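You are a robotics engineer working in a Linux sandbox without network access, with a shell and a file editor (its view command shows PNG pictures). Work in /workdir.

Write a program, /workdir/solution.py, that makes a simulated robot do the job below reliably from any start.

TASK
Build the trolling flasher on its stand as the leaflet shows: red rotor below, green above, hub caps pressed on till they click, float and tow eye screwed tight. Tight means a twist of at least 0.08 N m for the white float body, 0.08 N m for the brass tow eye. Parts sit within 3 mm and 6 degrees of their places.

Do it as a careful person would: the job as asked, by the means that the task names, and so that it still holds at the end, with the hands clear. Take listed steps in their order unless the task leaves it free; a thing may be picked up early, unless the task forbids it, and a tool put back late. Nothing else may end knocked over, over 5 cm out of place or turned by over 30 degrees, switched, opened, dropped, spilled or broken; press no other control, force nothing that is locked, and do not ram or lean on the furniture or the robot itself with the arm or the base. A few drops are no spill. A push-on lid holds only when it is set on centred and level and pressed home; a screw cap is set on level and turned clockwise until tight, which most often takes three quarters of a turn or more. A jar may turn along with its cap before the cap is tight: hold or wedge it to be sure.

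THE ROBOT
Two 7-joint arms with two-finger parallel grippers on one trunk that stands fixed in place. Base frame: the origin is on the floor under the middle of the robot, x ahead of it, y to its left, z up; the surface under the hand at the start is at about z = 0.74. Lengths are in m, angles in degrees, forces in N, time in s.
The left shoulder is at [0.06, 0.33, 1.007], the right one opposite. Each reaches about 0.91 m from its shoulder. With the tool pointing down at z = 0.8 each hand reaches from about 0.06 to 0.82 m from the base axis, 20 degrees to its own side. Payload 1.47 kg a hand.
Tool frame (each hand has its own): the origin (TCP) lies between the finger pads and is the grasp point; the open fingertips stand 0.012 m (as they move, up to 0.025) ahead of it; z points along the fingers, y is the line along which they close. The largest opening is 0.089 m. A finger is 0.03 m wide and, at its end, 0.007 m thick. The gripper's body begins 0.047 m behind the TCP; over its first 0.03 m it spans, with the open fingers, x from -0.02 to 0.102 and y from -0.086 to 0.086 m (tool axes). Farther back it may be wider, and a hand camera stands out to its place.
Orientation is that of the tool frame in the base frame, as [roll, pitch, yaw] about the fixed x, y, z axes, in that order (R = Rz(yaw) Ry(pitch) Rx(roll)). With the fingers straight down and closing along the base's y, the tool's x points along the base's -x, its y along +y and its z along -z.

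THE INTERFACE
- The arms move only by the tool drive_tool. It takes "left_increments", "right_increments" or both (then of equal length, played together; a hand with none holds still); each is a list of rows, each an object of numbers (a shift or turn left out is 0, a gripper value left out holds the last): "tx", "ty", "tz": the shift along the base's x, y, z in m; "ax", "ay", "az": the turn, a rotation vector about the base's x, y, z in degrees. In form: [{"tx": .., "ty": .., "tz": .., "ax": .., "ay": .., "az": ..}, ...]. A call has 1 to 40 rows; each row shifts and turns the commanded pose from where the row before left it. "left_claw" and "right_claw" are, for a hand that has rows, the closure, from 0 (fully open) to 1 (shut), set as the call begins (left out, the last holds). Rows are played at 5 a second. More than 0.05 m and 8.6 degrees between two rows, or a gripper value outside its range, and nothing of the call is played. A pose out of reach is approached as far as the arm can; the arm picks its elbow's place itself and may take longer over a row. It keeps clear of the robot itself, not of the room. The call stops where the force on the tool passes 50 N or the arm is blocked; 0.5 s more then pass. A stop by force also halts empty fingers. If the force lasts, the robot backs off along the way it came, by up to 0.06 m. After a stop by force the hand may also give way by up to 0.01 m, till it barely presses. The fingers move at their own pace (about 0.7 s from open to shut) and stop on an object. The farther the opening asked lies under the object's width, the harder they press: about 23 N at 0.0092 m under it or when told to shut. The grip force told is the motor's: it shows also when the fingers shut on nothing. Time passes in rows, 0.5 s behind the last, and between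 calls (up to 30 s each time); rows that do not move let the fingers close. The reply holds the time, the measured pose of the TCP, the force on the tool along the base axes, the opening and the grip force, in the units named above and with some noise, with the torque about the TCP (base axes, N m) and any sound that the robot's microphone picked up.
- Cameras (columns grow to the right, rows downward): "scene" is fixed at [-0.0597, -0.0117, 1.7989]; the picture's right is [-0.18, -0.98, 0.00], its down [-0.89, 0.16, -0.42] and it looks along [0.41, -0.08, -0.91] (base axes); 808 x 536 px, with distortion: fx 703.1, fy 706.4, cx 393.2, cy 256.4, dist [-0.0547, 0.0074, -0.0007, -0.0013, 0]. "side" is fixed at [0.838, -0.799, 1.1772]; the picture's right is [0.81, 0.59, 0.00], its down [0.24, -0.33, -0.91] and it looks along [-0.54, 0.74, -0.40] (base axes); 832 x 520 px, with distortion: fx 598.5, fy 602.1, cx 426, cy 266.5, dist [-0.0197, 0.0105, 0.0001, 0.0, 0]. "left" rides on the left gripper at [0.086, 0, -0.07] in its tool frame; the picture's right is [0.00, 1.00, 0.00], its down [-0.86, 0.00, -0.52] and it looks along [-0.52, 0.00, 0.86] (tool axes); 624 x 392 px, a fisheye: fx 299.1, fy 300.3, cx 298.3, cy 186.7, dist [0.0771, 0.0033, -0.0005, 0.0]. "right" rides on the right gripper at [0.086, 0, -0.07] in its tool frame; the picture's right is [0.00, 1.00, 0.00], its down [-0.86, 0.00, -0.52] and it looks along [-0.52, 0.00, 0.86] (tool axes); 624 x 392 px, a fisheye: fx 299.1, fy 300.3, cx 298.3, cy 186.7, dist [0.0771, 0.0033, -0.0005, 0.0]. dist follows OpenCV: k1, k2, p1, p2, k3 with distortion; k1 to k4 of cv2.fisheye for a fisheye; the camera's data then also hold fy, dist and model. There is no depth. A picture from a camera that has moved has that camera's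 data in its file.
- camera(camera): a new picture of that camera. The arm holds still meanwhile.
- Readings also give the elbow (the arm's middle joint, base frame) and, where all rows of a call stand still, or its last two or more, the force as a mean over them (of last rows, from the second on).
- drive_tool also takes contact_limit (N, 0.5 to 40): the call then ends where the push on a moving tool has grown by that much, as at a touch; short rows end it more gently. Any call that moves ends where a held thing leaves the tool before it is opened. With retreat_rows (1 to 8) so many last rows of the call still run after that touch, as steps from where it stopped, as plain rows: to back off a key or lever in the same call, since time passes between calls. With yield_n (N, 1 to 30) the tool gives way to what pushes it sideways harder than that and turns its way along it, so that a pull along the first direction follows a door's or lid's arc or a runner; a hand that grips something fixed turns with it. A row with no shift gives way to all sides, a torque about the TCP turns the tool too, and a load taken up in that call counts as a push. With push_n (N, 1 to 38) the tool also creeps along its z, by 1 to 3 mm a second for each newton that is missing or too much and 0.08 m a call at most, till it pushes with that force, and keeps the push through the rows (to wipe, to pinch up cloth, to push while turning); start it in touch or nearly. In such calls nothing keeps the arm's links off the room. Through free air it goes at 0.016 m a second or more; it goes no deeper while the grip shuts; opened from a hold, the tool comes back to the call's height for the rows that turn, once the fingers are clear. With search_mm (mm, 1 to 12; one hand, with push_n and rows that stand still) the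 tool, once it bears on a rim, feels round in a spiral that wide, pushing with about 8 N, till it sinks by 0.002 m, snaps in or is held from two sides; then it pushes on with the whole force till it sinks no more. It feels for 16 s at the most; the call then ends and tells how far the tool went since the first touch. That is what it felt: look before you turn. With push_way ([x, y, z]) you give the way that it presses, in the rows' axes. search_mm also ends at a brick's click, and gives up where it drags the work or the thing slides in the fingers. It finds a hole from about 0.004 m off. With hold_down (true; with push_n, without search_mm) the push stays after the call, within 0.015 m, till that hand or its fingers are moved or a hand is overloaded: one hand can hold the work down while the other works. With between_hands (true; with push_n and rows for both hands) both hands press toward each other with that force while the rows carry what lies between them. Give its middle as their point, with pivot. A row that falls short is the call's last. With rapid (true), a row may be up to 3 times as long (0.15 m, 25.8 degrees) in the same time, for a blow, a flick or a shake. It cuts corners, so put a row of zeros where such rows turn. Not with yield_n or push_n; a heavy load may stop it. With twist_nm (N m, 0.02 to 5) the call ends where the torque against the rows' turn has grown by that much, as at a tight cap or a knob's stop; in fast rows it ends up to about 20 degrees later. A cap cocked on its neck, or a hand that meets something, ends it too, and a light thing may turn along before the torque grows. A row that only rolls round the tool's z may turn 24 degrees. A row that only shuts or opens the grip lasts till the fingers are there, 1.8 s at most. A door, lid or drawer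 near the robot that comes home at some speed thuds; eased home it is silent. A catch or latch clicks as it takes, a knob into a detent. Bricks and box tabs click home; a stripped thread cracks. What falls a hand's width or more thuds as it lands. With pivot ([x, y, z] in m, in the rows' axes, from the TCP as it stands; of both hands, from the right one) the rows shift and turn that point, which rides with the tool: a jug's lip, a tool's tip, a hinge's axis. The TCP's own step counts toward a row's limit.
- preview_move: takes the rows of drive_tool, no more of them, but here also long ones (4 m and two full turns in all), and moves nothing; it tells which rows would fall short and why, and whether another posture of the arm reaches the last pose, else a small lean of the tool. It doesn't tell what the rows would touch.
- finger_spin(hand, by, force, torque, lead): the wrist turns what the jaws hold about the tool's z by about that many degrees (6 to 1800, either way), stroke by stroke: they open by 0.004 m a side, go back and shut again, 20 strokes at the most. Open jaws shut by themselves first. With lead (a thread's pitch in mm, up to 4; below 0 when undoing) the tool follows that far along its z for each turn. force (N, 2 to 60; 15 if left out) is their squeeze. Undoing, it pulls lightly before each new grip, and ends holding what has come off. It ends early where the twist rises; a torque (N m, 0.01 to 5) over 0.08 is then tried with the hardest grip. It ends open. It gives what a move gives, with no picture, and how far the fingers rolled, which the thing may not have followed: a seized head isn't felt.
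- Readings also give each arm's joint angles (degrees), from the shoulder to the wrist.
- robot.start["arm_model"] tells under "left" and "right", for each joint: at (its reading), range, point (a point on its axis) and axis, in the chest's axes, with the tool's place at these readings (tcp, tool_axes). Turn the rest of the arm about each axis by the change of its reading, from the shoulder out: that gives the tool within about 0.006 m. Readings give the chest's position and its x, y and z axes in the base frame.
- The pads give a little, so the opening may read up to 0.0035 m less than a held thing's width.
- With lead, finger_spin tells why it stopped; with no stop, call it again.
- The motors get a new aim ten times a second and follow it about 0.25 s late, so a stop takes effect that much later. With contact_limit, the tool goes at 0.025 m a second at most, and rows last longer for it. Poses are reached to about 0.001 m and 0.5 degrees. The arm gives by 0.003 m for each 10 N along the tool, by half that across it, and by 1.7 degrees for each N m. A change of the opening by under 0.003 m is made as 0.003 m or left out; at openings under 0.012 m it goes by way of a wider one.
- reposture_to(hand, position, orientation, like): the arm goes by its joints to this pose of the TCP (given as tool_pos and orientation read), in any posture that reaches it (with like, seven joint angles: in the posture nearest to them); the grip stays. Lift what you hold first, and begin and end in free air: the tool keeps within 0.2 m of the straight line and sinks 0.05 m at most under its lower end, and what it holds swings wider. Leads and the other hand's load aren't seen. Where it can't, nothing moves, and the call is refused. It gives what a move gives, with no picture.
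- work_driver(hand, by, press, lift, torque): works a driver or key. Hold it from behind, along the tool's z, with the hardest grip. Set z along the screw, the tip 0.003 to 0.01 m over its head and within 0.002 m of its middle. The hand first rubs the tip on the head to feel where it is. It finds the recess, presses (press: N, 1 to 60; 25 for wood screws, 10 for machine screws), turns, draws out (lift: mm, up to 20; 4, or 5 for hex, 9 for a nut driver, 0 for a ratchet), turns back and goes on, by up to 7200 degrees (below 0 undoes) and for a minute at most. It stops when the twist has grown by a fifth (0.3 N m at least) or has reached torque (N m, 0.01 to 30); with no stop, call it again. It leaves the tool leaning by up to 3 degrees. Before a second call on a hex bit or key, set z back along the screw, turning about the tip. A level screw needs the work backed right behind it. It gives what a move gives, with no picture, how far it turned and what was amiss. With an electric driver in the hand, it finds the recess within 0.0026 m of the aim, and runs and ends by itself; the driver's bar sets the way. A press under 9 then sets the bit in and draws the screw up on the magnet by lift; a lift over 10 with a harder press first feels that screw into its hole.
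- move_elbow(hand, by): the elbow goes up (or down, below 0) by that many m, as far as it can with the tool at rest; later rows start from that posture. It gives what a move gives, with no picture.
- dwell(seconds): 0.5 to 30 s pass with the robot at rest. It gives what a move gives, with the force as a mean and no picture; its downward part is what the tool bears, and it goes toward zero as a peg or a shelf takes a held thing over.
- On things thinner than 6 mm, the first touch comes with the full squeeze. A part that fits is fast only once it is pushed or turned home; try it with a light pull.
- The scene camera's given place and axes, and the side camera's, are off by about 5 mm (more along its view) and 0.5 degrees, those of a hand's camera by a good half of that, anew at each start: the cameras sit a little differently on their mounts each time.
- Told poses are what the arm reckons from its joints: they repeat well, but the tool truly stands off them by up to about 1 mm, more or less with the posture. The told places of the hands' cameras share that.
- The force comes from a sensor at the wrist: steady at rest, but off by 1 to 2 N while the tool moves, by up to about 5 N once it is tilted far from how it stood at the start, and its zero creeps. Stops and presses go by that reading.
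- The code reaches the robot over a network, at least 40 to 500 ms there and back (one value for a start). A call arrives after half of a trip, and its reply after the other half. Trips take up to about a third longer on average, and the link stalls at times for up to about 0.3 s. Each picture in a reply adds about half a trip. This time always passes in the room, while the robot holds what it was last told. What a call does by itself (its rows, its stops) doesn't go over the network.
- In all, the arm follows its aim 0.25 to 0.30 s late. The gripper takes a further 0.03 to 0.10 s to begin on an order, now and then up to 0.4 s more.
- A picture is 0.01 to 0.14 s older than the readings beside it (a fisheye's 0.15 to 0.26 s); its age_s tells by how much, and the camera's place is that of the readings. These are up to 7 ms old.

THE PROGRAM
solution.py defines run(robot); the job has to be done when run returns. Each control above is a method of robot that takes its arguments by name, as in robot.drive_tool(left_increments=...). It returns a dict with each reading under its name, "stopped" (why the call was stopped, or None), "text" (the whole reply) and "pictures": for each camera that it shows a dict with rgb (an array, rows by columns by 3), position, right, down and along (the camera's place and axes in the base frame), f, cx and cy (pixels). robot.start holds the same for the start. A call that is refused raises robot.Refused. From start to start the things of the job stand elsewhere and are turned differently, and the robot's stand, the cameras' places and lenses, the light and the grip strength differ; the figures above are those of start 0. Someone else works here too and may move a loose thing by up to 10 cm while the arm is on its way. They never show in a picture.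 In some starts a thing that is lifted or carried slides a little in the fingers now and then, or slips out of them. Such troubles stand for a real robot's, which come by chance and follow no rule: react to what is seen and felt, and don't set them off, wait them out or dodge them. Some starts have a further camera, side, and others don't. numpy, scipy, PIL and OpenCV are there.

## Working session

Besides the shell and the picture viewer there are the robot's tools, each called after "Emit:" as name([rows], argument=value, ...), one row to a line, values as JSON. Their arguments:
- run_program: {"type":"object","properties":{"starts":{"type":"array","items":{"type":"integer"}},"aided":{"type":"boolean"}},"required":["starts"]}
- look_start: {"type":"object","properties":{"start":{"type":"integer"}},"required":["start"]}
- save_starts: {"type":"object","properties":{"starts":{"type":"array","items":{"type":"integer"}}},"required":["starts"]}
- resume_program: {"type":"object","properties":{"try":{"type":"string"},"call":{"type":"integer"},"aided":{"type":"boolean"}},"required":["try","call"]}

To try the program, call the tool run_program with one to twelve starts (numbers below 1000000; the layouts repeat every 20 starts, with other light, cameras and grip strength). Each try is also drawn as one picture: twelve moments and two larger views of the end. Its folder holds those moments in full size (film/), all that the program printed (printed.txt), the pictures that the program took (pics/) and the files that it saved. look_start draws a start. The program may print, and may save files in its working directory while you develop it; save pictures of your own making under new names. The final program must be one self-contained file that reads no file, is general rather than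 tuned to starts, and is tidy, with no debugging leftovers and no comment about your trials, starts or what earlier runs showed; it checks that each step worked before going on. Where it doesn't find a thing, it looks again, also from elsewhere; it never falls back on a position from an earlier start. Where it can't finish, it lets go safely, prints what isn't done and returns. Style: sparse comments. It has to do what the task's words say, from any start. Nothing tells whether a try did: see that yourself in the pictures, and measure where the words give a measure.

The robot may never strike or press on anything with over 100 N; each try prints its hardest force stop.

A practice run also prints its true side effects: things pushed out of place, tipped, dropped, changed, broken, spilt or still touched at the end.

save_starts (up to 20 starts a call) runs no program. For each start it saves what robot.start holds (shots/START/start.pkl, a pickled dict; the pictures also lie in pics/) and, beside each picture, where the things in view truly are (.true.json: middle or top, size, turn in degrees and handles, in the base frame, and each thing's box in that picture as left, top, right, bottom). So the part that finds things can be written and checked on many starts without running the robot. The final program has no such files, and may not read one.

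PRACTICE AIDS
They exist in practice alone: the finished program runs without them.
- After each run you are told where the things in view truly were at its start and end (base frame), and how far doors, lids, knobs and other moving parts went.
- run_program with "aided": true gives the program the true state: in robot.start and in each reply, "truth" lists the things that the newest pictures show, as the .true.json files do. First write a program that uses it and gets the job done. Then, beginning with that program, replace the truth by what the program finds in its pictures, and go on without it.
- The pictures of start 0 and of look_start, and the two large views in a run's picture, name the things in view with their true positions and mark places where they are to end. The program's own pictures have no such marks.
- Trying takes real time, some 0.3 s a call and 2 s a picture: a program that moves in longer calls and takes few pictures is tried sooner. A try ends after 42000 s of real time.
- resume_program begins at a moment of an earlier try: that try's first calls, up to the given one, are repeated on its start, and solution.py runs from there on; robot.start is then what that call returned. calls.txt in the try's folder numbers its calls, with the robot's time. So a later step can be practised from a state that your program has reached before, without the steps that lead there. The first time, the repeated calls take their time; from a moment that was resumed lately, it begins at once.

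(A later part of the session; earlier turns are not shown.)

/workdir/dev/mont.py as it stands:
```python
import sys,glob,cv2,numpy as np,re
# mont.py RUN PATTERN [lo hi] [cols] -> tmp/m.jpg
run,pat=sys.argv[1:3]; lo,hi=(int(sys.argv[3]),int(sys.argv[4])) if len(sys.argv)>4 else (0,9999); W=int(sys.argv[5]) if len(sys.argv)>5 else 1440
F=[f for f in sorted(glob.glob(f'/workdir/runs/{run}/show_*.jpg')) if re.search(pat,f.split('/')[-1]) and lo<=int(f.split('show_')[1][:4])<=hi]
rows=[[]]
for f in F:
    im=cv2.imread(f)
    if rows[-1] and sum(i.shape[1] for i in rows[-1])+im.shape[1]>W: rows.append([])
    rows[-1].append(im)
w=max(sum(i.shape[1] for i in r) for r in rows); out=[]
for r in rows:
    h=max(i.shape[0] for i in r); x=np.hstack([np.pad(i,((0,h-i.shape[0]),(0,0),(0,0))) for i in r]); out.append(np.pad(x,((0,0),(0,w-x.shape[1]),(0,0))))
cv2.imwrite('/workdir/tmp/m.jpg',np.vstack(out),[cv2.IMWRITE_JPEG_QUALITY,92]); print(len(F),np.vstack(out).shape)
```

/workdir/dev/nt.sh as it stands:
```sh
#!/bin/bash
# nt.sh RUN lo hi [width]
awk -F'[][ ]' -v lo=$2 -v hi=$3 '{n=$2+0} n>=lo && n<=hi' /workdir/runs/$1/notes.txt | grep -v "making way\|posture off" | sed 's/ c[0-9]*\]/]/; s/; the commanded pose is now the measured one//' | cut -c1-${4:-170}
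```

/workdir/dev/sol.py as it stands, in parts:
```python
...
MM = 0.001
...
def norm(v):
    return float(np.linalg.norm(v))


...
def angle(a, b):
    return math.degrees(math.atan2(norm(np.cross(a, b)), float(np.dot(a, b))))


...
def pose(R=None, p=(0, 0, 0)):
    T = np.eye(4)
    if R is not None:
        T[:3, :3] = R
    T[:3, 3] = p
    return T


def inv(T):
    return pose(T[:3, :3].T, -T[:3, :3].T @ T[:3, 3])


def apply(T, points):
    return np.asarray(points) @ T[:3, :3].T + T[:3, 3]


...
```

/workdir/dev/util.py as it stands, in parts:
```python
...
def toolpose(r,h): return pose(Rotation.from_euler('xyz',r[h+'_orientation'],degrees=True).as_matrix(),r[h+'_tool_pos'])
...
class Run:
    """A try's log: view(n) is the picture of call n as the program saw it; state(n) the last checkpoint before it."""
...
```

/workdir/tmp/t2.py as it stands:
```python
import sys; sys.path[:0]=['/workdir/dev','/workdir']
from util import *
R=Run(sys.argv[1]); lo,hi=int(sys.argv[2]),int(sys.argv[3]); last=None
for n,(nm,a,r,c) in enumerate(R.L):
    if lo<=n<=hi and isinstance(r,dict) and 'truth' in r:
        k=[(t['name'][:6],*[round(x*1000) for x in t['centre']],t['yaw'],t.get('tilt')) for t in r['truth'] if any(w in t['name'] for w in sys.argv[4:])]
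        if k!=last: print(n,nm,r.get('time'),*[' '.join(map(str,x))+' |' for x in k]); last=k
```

View /workdir/tmp/m.jpg

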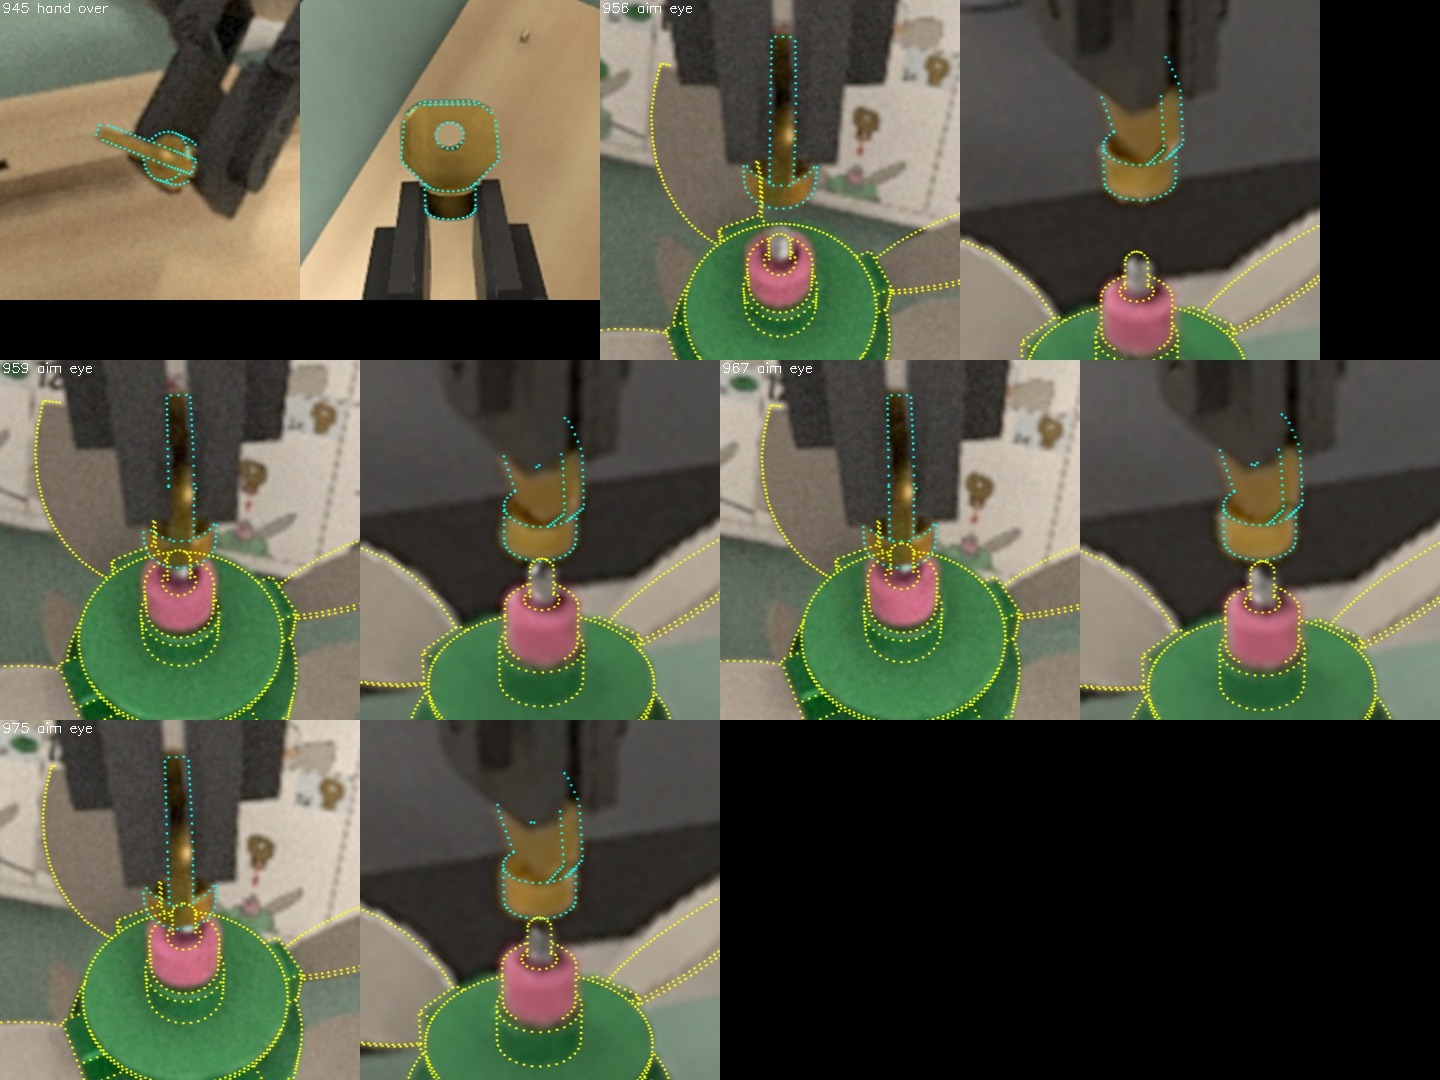

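```bash
cd /workdir; export OMP_NUM_THREADS=1; dev/nt.sh 012_start7 170 255 150 | grep -v "slid?\|spun?\|reposture ref"; python tmp/t2.py 012_start7 170 255 "red leaf" | cut -c1-170
```

```text
[170 t325] before descent [-0.28 -0.02 13.02] entry 10.0 lean 19.03
[171 t328] down [-0.43 0.29 -0.08] [0.4 1.5 3.5]
[175 t330] on tower red vane [0.96 0.09 0.12] [-0.6 -0.07 0.35] 0.98 0.71
[175 t330] ======== step 5 red vane []
[180 t338] examined red vane free 1246.18 moved [ 0.24 -0.62 1.12] tilt 54.78 54.83 0.97 0.57
[180 t338] plan 6.31 right width 12 q 1.93 lean 50.9 set model
[189 t357] SETBACK Setback the right arm was held up
[189 t357] ======== step 5 red vane []
[194 t366] examined red vane free 1142.55 moved [-0.22 0.38 -0.25] tilt 54.83 54.93 0.97 0.38
[194 t366] no plan
[198 t372] examined red vane free 1000.08 moved [-0.51 -0.21 1.4 ] tilt 72.82 73.44 0.98 0.61
[198 t372] plan 6.02 left width 1 q 1.01 lean 46.74 pass model
[200 t379] last look [0.36 0.15 0.04] 0.88 0.91 0.53
[202 t384] at grasp [ 0.87 -0.41 0.21] [-1.5 -1.3 0.2] gape 4.5
[203 t385] shut 1.2 of 1 [-1.3 -1.2 0.4] 23.9
[204 t386] ======== step 5 red vane ['left']
[204 t386] hand over 2.12 width 12 q 1.31 at [0.34 0.21 0.82]
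[208 t392] grip left [-1.33 -0.02 -1.97] [-0.26 0.89 0.37] judge 0.83 0.67 opening 1.2
[210 t397] at grasp [ 0.34 -0.41 1.21] [0.9 0. 0.3] gape 4.5
[211 t399] shut 12.1 of 12 [ 0.3 -0.7 0.4] 27.5
[213 t402] ======== step 5 red vane ['right']
[219 t410] sight [ 0.96 -0.09 1.42] [-0.65 -0.26 0.42] apart [-1.61 -0.62 -1.88] 0.97 0.64
[219 t410] grip right [ 0.1 0.05 -1.5 ] [ 0.71 -0.75 0.16] judge 0.94 0.58 opening 12.1
[222 t412] sight [ 0.85 -0.56 1.89] [-0.77 -0.26 0.37] apart [-1.57 -0.24 -2.41] 0.96 0.64
[222 t412] grip right [ 0.8 0.13 -1.12] [0.49 0.99 0.08] judge 0.92 0.66 opening 12.1
[223 t415] before descent [ 0.08 0.15 13.24] entry 10.0 lean 19.52
[224 t418] down [ 1.13 -0.59 0.55] [-1.1 0.3 4.7]
[228 t421] on tower red vane [ 0.55 -0.68 0.6 ] [-0.81 -0.16 0.26] 0.96 0.72
[228 t421] ======== step 6 red vane []
[232 t427] examined red vane free 799.72 moved [-0.26 0.03 -0.01] tilt 54.93 55.18 0.97 0.53
[232 t427] no plan
[232 t427] plan 2.43 left width 23.01 q 2.18 lean 0.0 move rough
[235 t435] last look [ 0.21 -0.04 -0.38] 0.18 0.98 0.64
[237 t440] at grasp [0.06 0.39 0.04] [0.3 0.6 0.5] gape 4.5
[238 t441] shut 12.1 of 23.01 [0.5 0. 0.3] 27.1
[242 t453] put down [0.41 0.46 0.75] up [ 0.27 -0.78 0.57] drop 1.0 [-0.01 0.26 -0.77]
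[244 t456] SETBACK Setback the red vane had to be moved into the open
[244 t456] ======== step 6 red vane []
[248 t462] examined red vane free 0 moved [-0.81 -0.49 -2.08] tilt 55.2 49.39 0.24 0.02
[248 t462] SETBACK Lost the red vane is not where it was
170 drive_tool 324.6 red le 289 425 750 92.0 74 | red le 474 -27 813 -7.0 1 | red le 366 -14 827 174.0 0 | red le 341 133 759 86.0 55 |
171 drive_tool 327.5 red le 289 425 750 92.0 74 | red le 472 -26 814 -6.0 0 | red le 366 -15 814 174.0 0 | red le 341 133 759 86.0 55 |
172 drive_tool 328.8 red le 289 425 750 92.0 74 | red le 473 -26 814 -6.0 0 | red le 366 -15 814 174.0 0 | red le 341 133 759 86.0 55 |
203 drive_tool 385.2 red le 289 425 750 91.0 72 | red le 473 -26 814 -6.0 0 | red le 366 -15 814 174.0 0 | red le 341 133 759 86.0 55 |
204 drive_tool 386.3 red le 288 424 771 91.0 72 | red le 473 -26 814 -6.0 0 | red le 366 -15 814 174.0 0 | red le 341 133 759 86.0 55 |
205 reposture_to 388.7 red le 318 229 809 137.0 64 | red le 473 -26 814 -6.0 0 | red le 366 -15 814 174.0 0 | red le 341 133 759 86.0 55 |
212 drive_tool 400.2 red le 318 229 810 137.0 64 | red le 473 -26 814 -6.0 0 | red le 366 -15 814 174.0 0 | red le 341 133 759 86.0 55 |
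214 reposture_to 404.6 red le 424 32 875 83.0 1 | red le 473 -26 814 -6.0 0 | red le 366 -15 814 174.0 0 | red le 341 133 759 86.0 55 |
215 drive_tool 405.9 red le 424 32 846 83.0 1 | red le 473 -26 814 -6.0 0 | red le 366 -15 814 174.0 0 | red le 341 133 759 86.0 55 |
216 drive_tool 407.7 red le 424 32 845 83.0 1 | red le 473 -26 814 -6.0 0 | red le 366 -15 814 174.0 0 | red le 341 133 759 86.0 55 |
217 reposture_to 409.9 red le 424 32 845 84.0 1 | red le 473 -26 814 -6.0 0 | red le 366 -15 814 174.0 0 | red le 341 133 759 86.0 55 |
220 drive_tool 412.5 red le 425 33 828 84.0 1 | red le 473 -26 814 -6.0 0 | red le 366 -15 814 174.0 0 | red le 341 133 759 86.0 55 |
221 camera None red le 425 32 827 84.0 1 | red le 473 -26 814 -6.0 0 | red le 366 -15 814 174.0 0 | red le 341 133 759 86.0 55 |
222 camera None red le 425 32 828 84.0 1 | red le 473 -26 814 -6.0 0 | red le 366 -15 814 174.0 0 | red le 341 133 759 86.0 55 |
223 drive_tool 414.8 red le 425 34 826 84.0 2 | red le 473 -26 814 -6.0 0 | red le 366 -15 814 174.0 0 | red le 341 133 759 86.0 55 |
224 drive_tool 417.7 red le 426 34 814 84.0 1 | red le 473 -25 813 -6.0 2 | red le 367 -13 815 174.0 2 | red le 341 133 759 86.0 55 |
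225 drive_tool 419.8 red le 426 33 814 84.0 0 | red le 473 -26 814 -6.0 0 | red le 366 -14 814 174.0 0 | red le 341 133 759 86.0 55 |
238 drive_tool 441.2 red le 426 33 814 84.0 0 | red le 473 -26 814 -6.0 0 | red le 366 -14 814 174.0 0 | red le 338 132 769 91.0 28 |
239 drive_tool 442.3 red le 426 33 814 84.0 0 | red le 473 -26 814 -6.0 0 | red le 366 -14 814 174.0 0 | red le 338 132 792 91.0 28 |
240 drive_tool 443.8 red le 426 33 814 84.0 0 | red le 473 -26 814 -6.0 0 | red le 366 -14 814 174.0 0 | red le 338 132 822 91.0 28 |
241 reposture_to 449.9 red le 426 33 814 84.0 0 | red le 473 -26 814 -6.0 0 | red le 366 -14 814 174.0 0 | red le 399 429 799 -107.0 24 |
242 drive_tool 453.1 red le 426 33 814 84.0 0 | red le 473 -26 814 -6.0 0 | red le 366 -14 814 174.0 0 | red le 399 429 767 -107.0 24 |
243 drive_tool 454.4 red le 426 33 814 84.0 0 | red le 473 -26 814 -6.0 0 | red le 366 -14 814 174.0 0 | red le 402 413 750 -109.0 74 |
```

```bash
cd /workdir; cat src/j_plan.py; sed -n 306,345p src/l_job.py
```

```text
# ------------------------------------------------------------------ grasps

# Room (mm a side) between pads and part before a grip, and on letting go.
GAPE, LEEWAY = 2.5, 2.5
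STANDOFF, LIFT = 0.05, 0.022


def face(x=(0, 0), y=(0, 0), z=(0, 0)):
    return box(*[np.linspace(a, b, int((b - a) / 1.2) + 1) for a, b in (x, y, z)])


def pinches(kind):
    """Ways to squeeze a part: closing direction, width, points between the pads, step between grasps, and a cost.

    The part can be set on from those that cost less than 0.5.
    """
    if kind.sort == 'keel':
        return [(Y, 12, face(x=(-18, 18), z=(0, 32)), 4, 0), (X, 36, face(y=(-6, 6), z=(0, 32)), 4, 0.3),
                (X, 5, face(z=(34, 86)), 5, 1), (Y, 5, face(z=(34, 86)), 5, 1)]
    if kind.sort == 'bead':
        return [(Y, 14.8, face(z=(1.5, 10.5)), 2, 0), (Z, 12, lathe((5, 6), sides=12), 3, 0.7)]
    if kind.sort == 'hub':
        return [(turn(Z * a) @ Y, *pinch) for a in range(0, 90, 15)
                for pinch in ((15, face(z=(11.5, 24)), 3, 0), (56, face(z=(0, 11.5)), 3, 0.3))]
    if kind.sort == 'cap':
        return [(Y, 17.4, face(z=(1.5, 10.3)), 1.5, 0), (Y, 47, face(z=(-2, 3.5)), 3, 1)]
    if kind.sort == 'float':
        return [(Y, 5, face(z=(46, 110)), 6, 0), (Y, 30, face(z=(15, 35)), 4, 0.5), (Y, 16, face(z=(0, 7.4)), 3, 0.7)]
    if kind.sort == 'eye':
        return [(Y, 4, face(x=(-10, 10), z=(13, 28)), 3, 0),
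                (X, 26, face(y=(-2, 2), z=(13, 19)), 3, 1), (Z, 29.7, face(x=(-6, 6), y=(-2, 2), z=(14.85, 14.85)), 3, 1.2),
                *[(turn(Z * a) @ X, 14, face(z=(0, 7.5)), 1.5, 0.5) for a in range(0, 180, 30)]]
    pitch = turn(X * (30 if kind.colour == RED else -30))
    return [(Y, 12, face(x=(-7.5, 11), z=(0, 11)), 2, 0),
            (pitch @ Z, 1, face(x=(22, 62), y=(-12, 12))[::3] @ pitch.T + [0, 0, 5.5], 6, 0.7),
            (Y, 8, face(x=(-4, 4), z=(-9, 0)), 3, 0.5), (X, 8, face(y=(-4, 4), z=(-9, 0)), 3, 0.5)]


def pad_places(faces, cloud, width, step):
    """Where the pads' ends may lie (x and z of the tool's axes, in which the points are given), with a cost for each."""
    reach = int((np.ptp(faces[:, 0]) / 2 + 13) / step)
    x = (faces[:, 0].min() + faces[:, 0].max()) / 2 + step * np.arange(-reach, reach + 1)
    z = np.arange(faces[:, 2].min() + 3.5, faces[:, 2].max() + 3.7 + step, min(step * 0.7, 4))
    grid = len(z), len(x)
    x, z = (a.reshape(-1, 1) for a in np.meshgrid(x, z))
    weight = np.clip(np.minimum(14.7 - np.abs(faces[:, 0] - x), 19.4 - np.abs(faces[:, 2] - z + 20.6)) / 2.5, 0, 1)
    share = weight / (weight.sum(1, keepdims=True) + 1e-9)
    middle = share @ faces
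    spread = np.sqrt(np.maximum(share @ (faces ** 2).sum(1) - (middle ** 2).sum(1), 0)) * weight.max(1)
    out, aside, ahead = np.abs(cloud[:, 1] - faces[0, 1]) - width / 2, np.abs(cloud[:, 0] - x), cloud[:, 2] - z
    finger = np.maximum(np.maximum(aside - 15, ahead), out - GAPE - np.where(ahead < -9, 14, 7.2))
    palm = np.maximum(aside - 32, ahead + finger_tip(width) + 47) - 3
    spare = np.minimum(np.where(out > 0.4, finger, 9), palm).min(1)
    cost = 2.5 / (spread + 0.01) + 0.015 * np.abs(middle[:, 0] - x[:, 0]) + 0.25 * np.maximum(0, 3 - spare)
    cost = np.where((spread > 1.3) & (spare > 1), cost, 99).reshape(grid)
    shallower = np.minimum.accumulate(np.vstack([np.full(grid[1], 99), cost[:-1]]))
    return np.c_[x, z, cost.ravel()][(cost < shallower - 0.02).ravel()]


class Grasps:
    """Poses of the tool in a part's frame. Those of one family differ only by a shift."""

    def __init__(self, rows):
        self.T, self.width, self.cost, self.sets, family = (np.array(column) for column in zip(*rows))
        _, self.first, self.family = np.unique(family, return_index=True, return_inverse=True)

    def fingers(self, gape):
        """Points on the fingers' ends, in the part's frame."""
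        x, side, out, z = np.array([*itertools.product((-14, 0, 14), (-1, 1), (0, 7.2 + gape), (0,)),
                                    *itertools.product((-15, 15), (-1, 1), (5,), (-9, -20))]).T
        tips = np.array([finger_tip(w) for w in self.width])[:, None]
        local = np.stack(np.broadcast_arrays(x, side * (self.width[:, None] / 2 + out), tips + z), -1) * MM
        return local @ self.T[:, :3, :3].transpose(0, 2, 1) + self.T[:, None, :3, 3]


@functools.cache
def grasps_of(kind):
    cloud = np.vstack([kind.shape.cloud, kind.shape.edge[kind.shape.sharp]]) / MM
    rows, families = [], itertools.count(0, 2)
    for closing, width, faces, step, extra in pinches(kind):
        for a in range(0, 360, 10 if kind.sort == 'vane' and not extra else 15):
            R = turn(closing * a) @ frame(closing, -Z if abs(closing[2]) < 0.8 else X)[:3, :3]
            family, y = next(families), faces[0] @ R[:, 1]
            for x, z, cost in pad_places(faces @ R, cloud @ R, width, step):
                T = pose(R, R @ [x, y, z - finger_tip(width)] * MM)
                straight = a == 0 and abs(x) < 0.1
                sets = extra < 0.5 and (straight or kind.sort not in ('cap', 'float', 'eye'))
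                rows += [(T @ pose(turn(Z * 180 * k)), width, cost + extra, sets, family + k) for k in (0, 1)]
    return Grasps(rows)


def rough_grasps(kind, T):
    """Grasps from above on whatever sticks out farthest. They only serve to move a part into the open."""
    rows = []
    for yaw in range(0, 360, 10):
        R = (inv(T) @ pointing_down(yaw, Z))[:3, :3]
        cloud, core = kind.shape.cloud @ R / MM, kind.core @ R / MM
        for x, tip in itertools.product(core[0] + np.arange(-16, 17, 4), cloud[:, 2].max() - np.array([1.2, 3, 6, 13.5])):
            inside = cloud[(np.abs(cloud[:, 0] - x) < 15) & (cloud[:, 2] < tip)]
            if len(inside) > 5 and cloud[:, 2].min() > tip - 60:
                low, high = inside[:, 1].min(), inside[:, 1].max()
                these, those = (inside[np.abs(inside[:, 1] - y) < 1][:, ::2] for y in (low, high))
                askew = np.linalg.norm(these[:, None] - those, axis=2).min() / (high - low + 1)
                if askew < 0.5 and high - low < 70:
                    G = pose(R, R @ [x, (low + high) / 2, tip - finger_tip(high - low)] * MM)
                    rim = min(min(tip - side[:, 1].min(), 15 - np.abs(side[:, 0] - x).min()) for side in (these, those))
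                    lever = abs((these[:, 0].mean() + those[:, 0].mean()) / 2 - core[0])
                    rows.append((G, high - low, 8 * askew + 5 / (rim + 0.5) + lever / 10, False, yaw))
    return Grasps(rows) if rows else grasps_of(kind)


def rests(kind, up, spots, drop, space):
    """Free poses of a part that hangs with `up` upward a little over the spots."""
    turns = [turn(Z * yaw) @ swing(up, Z) for yaw in range(0, 360, 30)]
    height = drop - ((kind.shape.vertices - kind.shape.middle) @ up).min()
    poses = [pose(R, spot + Z * height - R @ kind.shape.middle) for spot in spots for R in turns]
    return np.array([T for T in poses if space.of_bodies([(kind.shape, T)], 0.002) > 0.5 * MM])


def twins(kind, T):
    """The poses in which a part looks just as it does in this one."""
    poses = [T @ pose(turn(Z * a)) for a in range(0, 360, kind.spin or 15)]
    if kind.sort == 'bead':
        poses += [S @ pose(turn(X * 180), Z * 12 * MM) for S in poses]
    return np.array(poses)


def unspun(kind, T, before):
    """A round part's new pose, without the turn about its axis that no picture can show."""
    return T if kind.spin else pose(swing(before[:3, 2], T[:3, 2]) @ before[:3, :3], T[:3, 3])


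def cheapest(bounds, exact, tries=400):
    """The best of exact(i), a tuple that begins with a cost no less than bounds[i], or None."""
    best = None
    for i in np.argsort(bounds, kind='stable')[:tries]:
        if bounds[i] >= (best[0] - 0.15 if best else np.inf):
            break
        found = exact(i)
        if found and (not best or found[0] < best[0]):
            best = found
    return best


def crowding(clear):
    return np.where(clear > 0.7 * MM, 0.35 * np.maximum(0, 3.5 - clear / MM), np.inf)


class Holds:
    """How well a hand can take a part at one of some places, or set it on there, with each grasp."""

    def __init__(self, hand, grasps, places, space, setting):
        self.hand, self.grasps, self.places, self.space, self.setting = hand, grasps, places, space, setting
        self.gape = LEEWAY if setting else GAPE
        tools = places[:, None] @ grasps.T[grasps.first]
        lean = np.degrees(np.arccos(np.clip(-tools[..., 2, 2], -1, 1)))
        tried = (lean < 78) & (np.bincount(grasps.family, grasps.sets) >= setting)
        self.q, cost = np.zeros((*lean.shape, 7)), np.full(lean.shape, np.inf)
        if tried.any():
            self.q[tried], cost[tried] = hand.chain.solve(tools[tried])
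        cost += 6 * np.maximum(0, (space.room.stand[1, 3] - tools[..., 1, 3] + 0.2 * tools[..., 1, 2]) * hand.side)
        for T in () if setting else hand.tried:
            cost += 1.2 * ((tools[..., :3, :3] * T[:3, :3]).sum((2, 3)) > 2.85)
        self.loose = np.where(grasps.sets >= setting, (cost + (lean / 50) ** 2)[:, grasps.family], np.inf)
        self.bounds, self.fingers = self.loose.copy(), grasps.fingers(self.gape)
        for bounds, T in zip(self.bounds, places):
            ok = np.isfinite(bounds)
            if ok.any():
                bounds[ok] += crowding(space.of_points(apply(T, self.fingers[ok])).min(1))
        self.bound, self.known = self.bounds.min(0), {}

    def check(self, place, g):
        T, q = self.places[place] @ self.grasps.T[g], self.q[place, self.grasps.family[g]]
        opening = self.grasps.width[g] + 2 * self.gape
        near = self.space.of_bodies(gripper(T, self.grasps.width[g])[:1], 0.004)
        way = Z if self.setting else -T[:3, 2]
        for shift in (0 * Z, 0.012 * way, 0.028 * way, STANDOFF * way, LIFT * Z):
            if near > 0.7 * MM:
                stance = Stance(self.hand.chain, shifted(T, shift), q, opening)
                near = min(near, self.space.of_bodies(stance.bodies[1:], 0.008) - 0.003,
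                           self.space.of_arms(stance, 0.004), self.space.of_bodies(stance.bodies[:1], 0.004))
        if near > 0.7 * MM and self.hand.chain.posture(shifted(T, STANDOFF * way)) is not None:
            return max(self.bounds[place, g], self.loose[place, g] + crowding(near)), self.places[place]

    def exact(self, g):
        """Cost and place for one grasp, or None."""
        if g not in self.known:
            self.known[g] = cheapest(self.bounds[:, g], lambda place: self.check(place, g))
        return self.known[g]


def taking_over(G, width, ends, only=None):
    """Cost and grasp for a hand that takes a part over from the grasp G and then sets it on."""
    grasps, giver = ends.grasps, gripper(G, width + 2 * LEEWAY)
    spread = np.degrees(np.arccos(np.clip(grasps.T[:, :3, 2] @ G[:3, 2], -1, 1)))
    loose = np.where((spread > 55) & (spread < 145), grasps.cost + ((spread - 90) / 45) ** 2, np.inf)
    bounds = loose + ends.bound
    ok = np.flatnonzero(np.isfinite(bounds))
    if len(ok):
        points = apply(inv(G), ends.fingers[ok].reshape(-1, 3))
        bounds[ok] += crowding(giver[0][0].distance(points).reshape(len(ok), -1).min(1) - MM)

    def exact(g):
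        near, opening = 0.005, grasps.width[g] + 2 * GAPE
        for a, b in ((0, 0), (0.012, 0), (0, 0.012), (0.03, 0), (0, 0.03)):
            if near > 1.7 * MM:
                these, those = gripper(backed(G, a), width + 2 * LEEWAY), gripper(backed(grasps.T[g], b), opening)
                near = min(apart(these[:1], those[:1], near), apart(these[1:], those, 0.009) - 0.004,
                           apart(these[:1], those[1:], 0.009) - 0.004)
        end = near > 1.7 * MM and ends.exact(g)
        return end and (max(bounds[g], loose[g] + end[0] + crowding(near - MM)), g)

    return cheapest(bounds, exact, 25) if only is None else exact(only) or None


# Who takes a part with which grasp, the part's pose for that, and what for: to 'set' it on, 'pass' it on or 'move' it.
Pick = collections.namedtuple('Pick', 'cost hand grasps g place purpose')


def plan_pick(starts, purpose, bounds, onward, limit=np.inf):
    """The cheapest Pick, or None. onward(hand, g) costs what follows, at no less than bounds(hand)."""
    best = None
    for hand, start in starts.items():
        def exact(g):
            first = start.exact(g)
            last = first and onward(hand, g)
            return last and Pick(start.grasps.cost[g] + first[0] + last[0], hand, start.grasps, g, first[1], purpose)

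        least = start.grasps.cost + start.bound + bounds(hand)
        found = cheapest(np.where(least < limit, least, np.inf), exact)
        if found and found.cost < limit:
            best, limit = found, found.cost
    return best


def plan_fetch(starts, ends):
    """How to pick a part up so that this hand, or after it the other, can set it on."""
    def passed(hand, g):
        found = taking_over(ends[hand].grasps.T[g], ends[hand].grasps.width[g], ends[hand.other])
        return found and (found[0] + 2,)

    direct = plan_pick(starts, 'set', lambda hand: ends[hand].bound, lambda hand, g: ends[hand].exact(g))
    return plan_pick(starts, 'pass', lambda hand: (ends[hand].grasps.cost + ends[hand.other].bound).min() + 2.6, passed,
                     direct.cost if direct else np.inf) or direct


def plan_meeting(giver, G, width, space):
    """Where in the air the other hand can take the giver's part with the grasp G: the part's pose, or None."""
    taker, own = giver.other, inv(giver.grip)
    local = frame(own[:3, 2] - G[:3, 2], own[:3, 2] + G[:3, 2], (own[:3, 3] + G[:3, 3]) / 2)
    across, centre = -Y * giver.side, space.room.stand[:3, 3]
    places, bounds = [], []
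    for x, y, z, yaw, pitch in itertools.product((-0.1, 0), (-0.24, -0.16, 0.16, 0.24), (0.09, 0.14, 0.2, 0.27),
                                                 (-30, 0, 30), (-25, 0)):
        spot = np.array([np.mean([T[0, 3] for _, T in space.room.trays]) + 0.03 + x, centre[1] + y, TABLE + z])
        R = turn(Z * yaw) @ turn(Y * pitch)
        places.append(frame(R @ across, R @ -Z, spot) @ inv(local))
        bounds.append(5 * z + 2 * norm(spot - giver.T[:3, 3]))
    places = np.array(places)
    (qa, first), (qb, second) = giver.chain.solve(places @ own), taker.chain.solve(places @ G)

    def exact(i):
        held = giver.stance(places[i] @ own, qa[i])
        stances = [held, Stance(giver.chain, backed(places[i] @ own, STANDOFF), qa[i], giver.opening + 2 * LEEWAY),
                   Stance(taker.chain, places[i] @ G, qb[i], width + 2 * GAPE),
                   Stance(taker.chain, backed(places[i] @ G, STANDOFF), qb[i], OPEN)]
        if (all(space.clearance(stance, 0.02) > 0.018 for stance in stances)
                and Space(space.room, [], [held]).of_arms(stances[2], 0.01) > 0.005):
            return bounds[i], places[i]

    bounds = bounds + first + second
    found = cheapest(bounds, exact)
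    return found and found[1]


def outlooks():
    """Tool poses whose camera looks at the origin, each with the camera's direction from there and a cost."""
    rows = []
    for yaw, rise, far, roll, off in itertools.product(range(0, 360, 15), (12, 22, 35, 50, 65), (0.15, 0.18, 0.22, 0.28),
                                                       (-50, 0, 50), (-20, -5, 10)):
        R = turn(Z * yaw) @ turn(Y * rise)
        T = frame(R @ Z, R @ X, R @ X * -far) @ pose(turn(Z * roll) @ turn(X * off)) @ inv(MOUNT)
        rows.append((T, R @ -X, (far - 0.15) * 14 + (angle(T[:3, 2], -Z) / 75) ** 2))
    return [np.array(column) for column in zip(*rows)]


OUTLOOKS, OUTLOOK_SIDES, OUTLOOK_COSTS = outlooks()
OUTERMOST = np.vstack([box((-15, 15), (-50, 50), (12,)), box((0,), (-80, 80), (-45,)), box((-22, 32), (-53, 53), (-47, -110)),
                       box((-57, 104), (0,), (-85,))]) * MM


def plan_look(hand, points, space, bodies, banned=(), side=None, apart_by=80, rise=40):
    """A pose from which the hand's camera shows the points past the bodies, from `apart_by` degrees off a side."""
    centre = points.mean(0)
    poses = np.concatenate([OUTLOOKS, [shifted(hand.T, -centre)]])
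    poses[:, :3, 3] += centre
    camera = hand.T @ MOUNT
    far, aim = norm(camera[:3, 3] - centre), angle(camera[:3, 2], centre - camera[:3, 3])
    sides = np.vstack([OUTLOOK_SIDES, unit(camera[:3, 3] - centre)])
    bounds = np.r_[OUTLOOK_COSTS, (far - 0.15) * 14 if aim < 24 else np.inf]
    bounds += ((np.degrees(np.arcsin(sides[:, 2])) - rise) / 35) ** 2
    if side is not None:
        bounds += ((np.degrees(np.arccos(np.clip(sides @ unit(side), -1, 1))) - apart_by) / (0.45 * apart_by)) ** 2
    bounds += 12 * np.maximum(0, 0.1 - (poses[:, :3, 3] - 0.1 * poses[:, :3, 2] - space.room.stand[:3, 3])[:, 1] * hand.side)
    bounds += np.abs(hand.chain.roll(poses) - hand.chain.roll(hand.T)) / 300
    for T in banned:
        bounds[(np.linalg.norm(poses[:, :3, 3] - T[:3, 3], axis=1) < 0.04) & (poses[:, :3, 2] @ T[:3, 2] > 0.93)] = np.inf
    tried = np.flatnonzero(bounds < bounds.min() + 6)
    around = Space(space.room, space.bodies + [body for other in space.others for body in other.bodies[1:]])
    corners = OUTERMOST @ poses[tried, :3, :3].transpose(0, 2, 1) + poses[tried, None, :3, 3]
    bounds[tried[around.of_points(corners, 0.02).min(1) < 0.018]] = np.inf
    bounds += 2 * np.maximum(0, poses[:, :2, 2] @ unit(hand.chain.shoulder - centre)[:2])
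    tried = np.argsort(bounds)[:300]
    q, cost = hand.chain.solve(poses[tried])

    def exact(i):
        T = poses[tried[i]]
        eye = apply(T, MOUNT[:3, 3])
        if space.clearance(hand.stance(T, q[i], OPEN), 0.014) > 0.012:
            hidden = np.any([shape.hides(apply(inv(S), eye), apply(inv(S), points), -4 * MM)
                             for shape, S in bodies + gripper(T, OPEN)[:1]], 0)
            return bounds[tried[i]] + cost[i] + 3 * hidden.mean(), T

    found = cheapest(bounds[tried] + cost, exact, 150)
    return found and found[1]


    def lift(self, hand):
        """Raises the held part off what it lies on, or off the rod."""
        low = apply(hand.T @ hand.grip, hand.held.shape.vertices)[:, 2].min()
        threaded = self.tower.parts and norm((hand.T @ hand.grip - self.room.stand)[:2, 3]) < 0.008
        hand.glide(shifted(hand.order, Z * max(LIFT, self.tower.top() + 0.012 - low if threaded else 0)))

    def fetch(self, ends):
        """Picks up the next part. One that is hemmed in is first moved into the open."""
        kind, hemmed = self.tower.wanted, []
        for thing in self.likely(kind):
            views = self.examine(thing, kind)
            if thing.kind is kind:
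                plan = plan_fetch(self.holds(thing, grasps_of(kind)), ends)
                if plan:
                    return self.lift(self.pick(thing, views, plan))
                note('no plan')
                hemmed.append((thing, views))
        for rough, (thing, views) in itertools.product((False, True), hemmed):
            grasps = rough_grasps(kind, thing.T) if rough else grasps_of(kind)
            plan = plan_pick(self.holds(thing, grasps), 'move', lambda hand: 0, lambda hand, g: (0,))
            if plan:
                hand = self.pick(thing, views, plan)
                self.lift(hand)
                self.put_down(hand)
                raise Setback(f'the {kind.name} had to be moved into the open')
        raise Lost(f'there is no {kind.name} to be had')

    def put_down(self, hand):
        """Lays the held part where there is room, upright if the grip allows."""
        kind, space = hand.held, self.space()
        spots, ups = space.open_spots(), [*(kind.ups or [Z]), -hand.grip[2, :3]]
        for drop, up in itertools.product((0.001, 0.005, 0.012), ups):
            places = rests(kind, up, spots, drop, space)
            found = len(places) and Holds(hand, present_grasp(hand), places, space, False).exact(0)
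            if found and self.get_to(hand, shifted(found[1], Z * 0.03) @ inv(hand.grip)):
                hand.feel(shifted(hand.order, Z * -0.031), 0.003, 3)
                self.loose.append(Thing(kind, hand.T @ hand.grip, merit=np.inf))
                note('put down', found[1][:3, 3], 'up', up, 'drop', drop / MM, (hand.T @ hand.grip - found[1])[:3, 3] / MM)
                hand.let_go()
```

```bash
cd /workdir; export OMP_NUM_THREADS=1; cat > dev/nt.sh <<'E'
#!/bin/bash
# nt.sh RUN lo hi [width]
awk -F'[][ ]' -v lo=$2 -v hi=$3 '{n=$2+0} n>=lo && n<=hi' /workdir/runs/$1/notes.txt | grep -v "making way\|posture off\|slid?\|spun?\|reposture ref\|by way of\|=====\|at grasp\|before descent" | sed 's/ c[0-9]*\]/]/; s/; the commanded pose.*measured one//; s/the force on the tool changed.*/touch/; s/(\(left\|right\) hand)//' | cut -c1-${4:-140}
E
dev/nt.sh 012_start7 275 505; python - <<'E'
import sys; sys.path[:0]=['/workdir/dev','/workdir']
from util import *
R=Run('012_start7')
for n in range(181,190):
    nm,a,r,c=R.L[n]; print(n,nm,{k:(np.round(v,2).tolist() if not isinstance(v,str) and 'incr' not in k else len(v)) for k,v in a.items()}, r[:150] if isinstance(r,str) else (r['stopped'],r['right_tool_pos'],r['right_joint angles']))
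E
```

```text
[278 t520] examined red vane free 1190.4 moved [-0.6 0.23 -0.07] tilt 72.39 73.83 0.97 0.6
[278 t520] plan 6.8 left width 1 q 1.03 lean 49.8 pass model
[281 t526] last look [-0.07 -0.55 -0.47] 0.63 0.97 0.58
[284 t532] shut 1.2 of 1 [0.9 0.6 0.8] 23.8
[285 t533] hand over 2.22 width 12 q 1.31 at [0.45 0.21 0.83]
[290 t540] grip left [-0.34 -0.39 -0.83] [-0.34 0.5 0.18] judge 0.93 0.63 opening 1.2
[293 t547] shut 12.1 of 12 [-0.3 -0.1 0.4] 28.0
[299 t557] stopped right stopped : the held thing left the tool [ 0.4 -0.1 0.6] [0. 0.04 0.01]
[299 t557] SETBACK Lost the red vane slipped out of the fingers
[327 t598] survey [ 0.42 -0.02] 173.18 [('red cap', [340, 255, 754], 0, 1924), ('red vane', [473, 175, 761], 91, 1241), ('green cap', [332, 
[331 t624] sight [0.4 0.25 2.47] [-0.09 -0.24 -0.05] apart [-0.41 0.43 -0.96] 0.98 0.65
[331 t624] on tower red vane [-0.22 4.95 3.87] [ 1.43 1.8 -0.39] 0.65 0.13
[335 t630] examined red vane free 912.18 moved [-0.97 -0.8 -1.05] tilt 90.69 90.39 0.94 0.33
[335 t630] plan 5.65 left width 1 q 1.01 lean 28.03 pass model
[337 t634] last look [-0.05 -0.49 -0.31] 0.85 0.83 0.61
[340 t640] shut 1.2 of 1 [ 0.7 -0.1 0.9] 23.6
[341 t641] hand over 2.09 width 12 q 1.31 at [0.41 0.21 0.8 ]
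[347 t653] grip left [-1.21 -0.39 -1.62] [-0.16 -0.53 -0. ] judge 0.91 0.67 opening 1.2
[350 t660] shut 12.1 of 12 [0.1 0.3 0.1] 27.9
[355 t669] viewpoint out of reach
[358 t672] sight [-0.48 0.55 1.9 ] [ 0.31 0.11 -0.23] apart [-1.49 0.25 -2.08] 0.97 0.6
[358 t672] grip right [-0.36 -0.47 -0.17] [-0.78 0.91 0.63] judge 0.94 0.67 opening 12.1
[361 t675] sight [-0.6 0.69 1.88] [ 0.22 -0. -0.08] apart [-1.23 0.11 -2. ] 0.96 0.59
[361 t675] grip right [-2.88 0.37 4.59] [ 1.03 -1.3 -0.53] judge 0.8 0.47 opening 12.1
[363 t680] stopped right stopped in row 7 : touch
[363 t680] down [-0.32 -0.04 8.67] [-0.3 0.2 0.7]
[364 t698] searched [0.27 0.85 8.14] [1.5 0.1 5. ]
[365 t699] stopped right stopped in row 3 : touch
[365 t699] down again [0.31 0.12 8.24] [-0.2 0.8 1.1]
[366 t700] glide off [-1.6 -1.4 -0.46] [-0.1 0.5 0. ]
[370 t702] sight [-0.32 1.51 1.7 ] [0.46 0.1 1.55] apart [-1.17 0.24 -1.98] 0.97 0.54
[370 t702] grip right [-2.01 0.48 4.52] [ 1.23 -2.63 -0.56] judge 0.66 0.32 opening 12.1
[372 t708] stopped right stopped in row 9 : touch
[372 t708] down [-0.56 0.28 5.54] [-0.5 0.3 0.1]
[373 t725] searched [2.02 1.72 4.49] [0. 0.7 4.1]
[374 t727] stopped right stopped in row 3 : touch
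[374 t727] down again [2.11 1.44 4.6 ] [-0.3 0.7 0.5]
[374 t727] loosening
[379 t730] on tower red vane [-10.54 3.78 12.99] [ 3.03 1.04 -2.98] 0.19 0.22
[379 t730] SETBACK Lost the red vane is not in its place
[406 t762] survey [ 0.42 -0.02] 173.18 [('red cap', [340, 255, 754], 0, 2008), ('red vane', [432, -72, 761], 88, 955), ('green hub', [294, -
[410 t788] sight [ 0.78 -1.06 2.15] [ 0.28 -0.19 9.3 ] apart [-0.31 0.15 -0.76] 0.96 0.55
[410 t788] on tower red vane [0.58 0.15 3.62] [-0.94 0.2 0.3 ] 0.58 0.13
[416 t797] examined red vane free 886.27 moved [ 0.12 -0.58 0.65] tilt 87.94 89.85 0.89 0.51
[416 t797] no plan
[416 t797] plan 1.17 right width 21.54 q 1.04 lean 0.0 move rough
[419 t805] last look [-0.2 -0.29 -0.41] 0.79 0.97 0.75
[422 t812] shut 22.2 of 21.54 [-0.3 0.2 0.1] 28.2
[426 t821] put down [ 0.51 -0.35 0.77] up [-0. -1. 0.] drop 5.0 [ 0.55 0.64 -0.62]
[428 t824] SETBACK Setback the red vane had to be moved into the open
[433 t834] sight [-0.33 -0.64 1.84] [-0.7 0.24 -0.07] apart [-0.29 0.19 0.15] 0.95 0.6
[433 t834] on tower red vane [ 0.13 -2.52 9.09] [3.57 1.68 1.11] 0.34 0.15
[437 t844] examined red vane free 0 moved [ 0.8 -0.22 0.86] tilt 89.98 88.19 0.2 0.19
[437 t844] SETBACK Lost the red vane is not where it was
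[462 t877] survey [ 0.42 -0.02] 173.18 [('red cap', [340, 255, 754], 0, 1835), ('red vane', [519, -352, 752], 25, 968), ('green hub', [294, 
[466 t901] sight [ 0.81 -0.02 2.31] [ 0.32 -0.3 -0.39] apart [-0.84 0.74 -0.99] 0.96 0.57
[466 t901] on tower red vane [0.9 0.01 4.03] [-2.03 0.06 -2.62] 0.55 0.13
[471 t911] examined red vane free 1165.04 moved [-0.94 2.39 0.44] tilt 24.64 65.21 0.9 0.72
[471 t911] plan 8.36 right width 1 q 2.17 lean 54.87 pass model
[474 t916] last look [ 0.14 0.53 -0.96] 0.48 0.94 0.73
[477 t923] shut 1.2 of 1 [-0.5 0.6 -0.6] 23.8
[478 t924] hand over 2.25 width 12 q 1.31 at [ 0.38 -0.27 0.87]
[483 t932] grip right [-0.12 -0.31 -0.57] [ 1.63 -0.24 0.27] judge 0.96 0.71 opening 1.2
[486 t940] shut 12.1 of 12 [1.3 1.3 0.8] 28.0
[499 t962] sight [-1.65 0.95 -0.24] [-0.01 -0.2 -0.49] apart [1.18 1.01 1.02] 0.95 0.49
[499 t962] grip left [-3.4 0.12 2.95] [ 0.89 3.99 -0.81] judge 0.97 0.73 opening 12.1
[499 t962] SETBACK Setback the red vane has slid in the fingers
[502 t973] stopped left stopped in row 11 : touch
[502 t973] put down [0.43 0.43 0.75] up [0. 0. 1.] drop 1.0 [-0.15 -0.18 -0.26]
[504 t975] SETBACK Setback the red vane cannot be handed over as it is held
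181 reposture_to {'hand': 4, 'position': [0.42, 0.38, 0.97], 'orientation': [180.0, -15.0, -0.0], 'like': [-8.62, -32.17, -0.34, 150.41, 2.91, 46.97, -10.67]} (None, [0.4518, -0.1011, 0.8845], [11.3, 7.0, 7.8, 124.8, 30.8, 57.7, 60.4])
182 reposture_to {'hand': 5, 'position': [0.21, 0.12, 0.93], 'orientation': [-129.15, 2.79, -110.73], 'like': [93.25, 16.34, -1.49, 111.28, -47.24, 79.94, -135.54]} it found no way there; nothing moved
183 drive_tool {'right_increments': 14} (None, [0.3762, -0.0417, 0.868], [19.5, 9.8, 18.2, 121.5, 9.0, 62.9, 13.2])
184 reposture_to {'hand': 5, 'position': [0.21, 0.12, 0.93], 'orientation': [-129.15, 2.79, -110.73], 'like': [93.25, 16.34, -1.49, 111.28, -47.24, 79.94, -135.54]} it found no way there; nothing moved
185 drive_tool {'right_increments': 14} (None, [0.3208, -0.0004, 0.8659], [27.7, 13.2, 28.9, 118.2, -13.4, 69.0, -33.0])
186 reposture_to {'hand': 5, 'position': [0.21, 0.12, 0.93], 'orientation': [-129.15, 2.79, -110.73], 'like': [93.25, 16.34, -1.49, 111.28, -47.24, 79.94, -135.54]} it found no way there; nothing moved
187 drive_tool {'right_increments': 14} (None, [0.2778, 0.053, 0.8824], [37.5, 18.4, 39.2, 113.9, -36.9, 78.5, -79.1])
188 reposture_to {'hand': 5, 'position': [0.21, 0.12, 0.93], 'orientation': [-129.15, 2.79, -110.73], 'like': [93.25, 16.34, -1.49, 111.28, -47.24, 79.94, -135.54]} it found no way there; nothing moved
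189 drive_tool {'right_increments': 14} (None, [0.252, 0.0858, 0.8957], [43.8, 21.8, 43.4, 111.6, -48.5, 84.8, -102.4])
```

```bash
cd /workdir; export OMP_NUM_THREADS=1; cat > dev/rel.py <<'E'
import sys; sys.path[:0]=['/workdir/dev','/workdir']
from util import *
# rel.py RUN lo hi hand word: the nearest such thing in the tool frame
R=Run(sys.argv[1]); lo,hi=int(sys.argv[2]),int(sys.argv[3]); h=sys.argv[4]
for n,(nm,a,r,c) in enumerate(R.L):
    if lo<=n<=hi and isinstance(r,dict) and 'truth' in r and h+'_tool_pos' in r:
        T=toolpose(r,h); ts=[t for t in r['truth'] if sys.argv[5] in t['name']]
        t=min(ts,key=lambda t:norm(np.array(t['centre'])-T[:3,3]))
        print(n,nm[:5],r['time'],'rel',(apply(inv(T),np.array(t['centre']))/MM).round(1),'abs',[round(x*1000) for x in t['centre']],t['yaw'],t['tilt'],'lean',round(angle(T[:3,2],-Z),1),'open',round(r[h+'_opening']/MM,1),'F',r[h+'_wrist_force'])
E
python dev/rel.py 012_start7 350 376 right "red leaf"; python dev/mont.py 012_start7 "aim_" 355 372
```

```text
350 drive 660.0 rel [-21.6  -0.9  45.4] abs [438, 221, 812] 18.0 25 lean 44.7 open 12.1 F [0.1, 0.3, 0.1]
351 drive 661.6 rel [-22.3  -0.9  45.9] abs [439, 221, 812] 18.0 25 lean 44.7 open 12.1 F [0.2, -0.2, 0.1]
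352 drive 662.9 rel [-22.3  -0.8  45.7] abs [439, 221, 812] 18.0 25 lean 44.7 open 12.1 F [0.3, -0.1, -0.1]
353 repos 665.7 rel [-22.9  -1.   46.1] abs [413, -74, 873] -96.0 1 lean 20.0 open 12.1 F [-0.3, 0.3, -0.6]
354 drive 667.1 rel [-23.7  -0.6  46.3] abs [414, -74, 844] -96.0 0 lean 20.0 open 12.1 F [-0.5, 0.6, -0.1]
355 drive 668.8 rel [-23.5  -0.4  46.1] abs [414, -74, 844] -96.0 0 lean 20.0 open 12.1 F [-0.2, 0.5, -0.6]
356 repos 671.8 rel [-23.3  -0.4  46. ] abs [414, -74, 844] -96.0 0 lean 20.0 open 12.1 F [0.0, 0.4, -0.7]
359 drive 674.9 rel [-23.4  -1.1  46.2] abs [414, -74, 829] -96.0 1 lean 20.6 open 12.1 F [-0.2, 0.7, 0.4]
362 drive 677.6 rel [-23.5  -1.   46.2] abs [414, -69, 830] -96.0 1 lean 19.4 open 12.1 F [-0.4, 0.1, -0.3]
363 drive 679.9 rel [-24.1  -0.5  45.5] abs [415, -69, 826] -96.0 1 lean 19.4 open 12.1 F [-0.3, 0.2, 0.7]
364 drive 697.5 rel [-23.8  -1.   44.6] abs [415, -69, 826] -97.0 1 lean 19.0 open 12.1 F [1.5, 0.1, 5.0]
365 drive 699.0 rel [-23.7  -0.7  44.7] abs [415, -69, 826] -96.0 1 lean 19.0 open 12.1 F [-0.2, 0.8, 1.1]
366 drive 700.1 rel [-24.1  -0.4  45.1] abs [414, -71, 832] -96.0 1 lean 19.1 open 12.1 F [-0.1, 0.5, 0.0]
367 drive 701.1 rel [-23.9  -0.6  45.2] abs [415, -69, 833] -97.0 0 lean 19.3 open 12.1 F [-0.4, 0.9, -0.1]
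368 drive 702.2 rel [-24.3  -0.6  44.6] abs [415, -69, 834] -96.0 0 lean 19.8 open 12.1 F [-0.1, 0.2, -0.5]
371 drive 704.9 rel [-24.5  -0.2  44.6] abs [417, -65, 833] -95.0 3 lean 17.0 open 12.1 F [-0.2, 0.1, -0.4]
372 drive 707.7 rel [-24.1  -1.2  44.6] abs [416, -64, 825] -95.0 3 lean 17.0 open 12.1 F [-0.5, 0.3, 0.1]
373 drive 725.2 rel [-26.6  -0.8  40.8] abs [417, -68, 828] -96.0 2 lean 16.4 open 12.1 F [0.0, 0.7, 4.1]
374 drive 726.6 rel [-26.5  -1.1  40.9] abs [417, -68, 828] -95.0 2 lean 16.5 open 12.1 F [-0.3, 0.7, 0.5]
375 drive 727.9 rel [ 19.2 -54.4  40.7] abs [367, -21, 814] -179.0 0 lean 16.8 open 17.2 F [0.0, 0.9, -0.5]
376 drive 729.0 rel [ 19.2 -54.4  40.7] abs [367, -21, 814] -179.0 0 lean 16.8 open 17.2 F [-0.1, 0.7, -0.1]
3 (720, 1440, 3)
```

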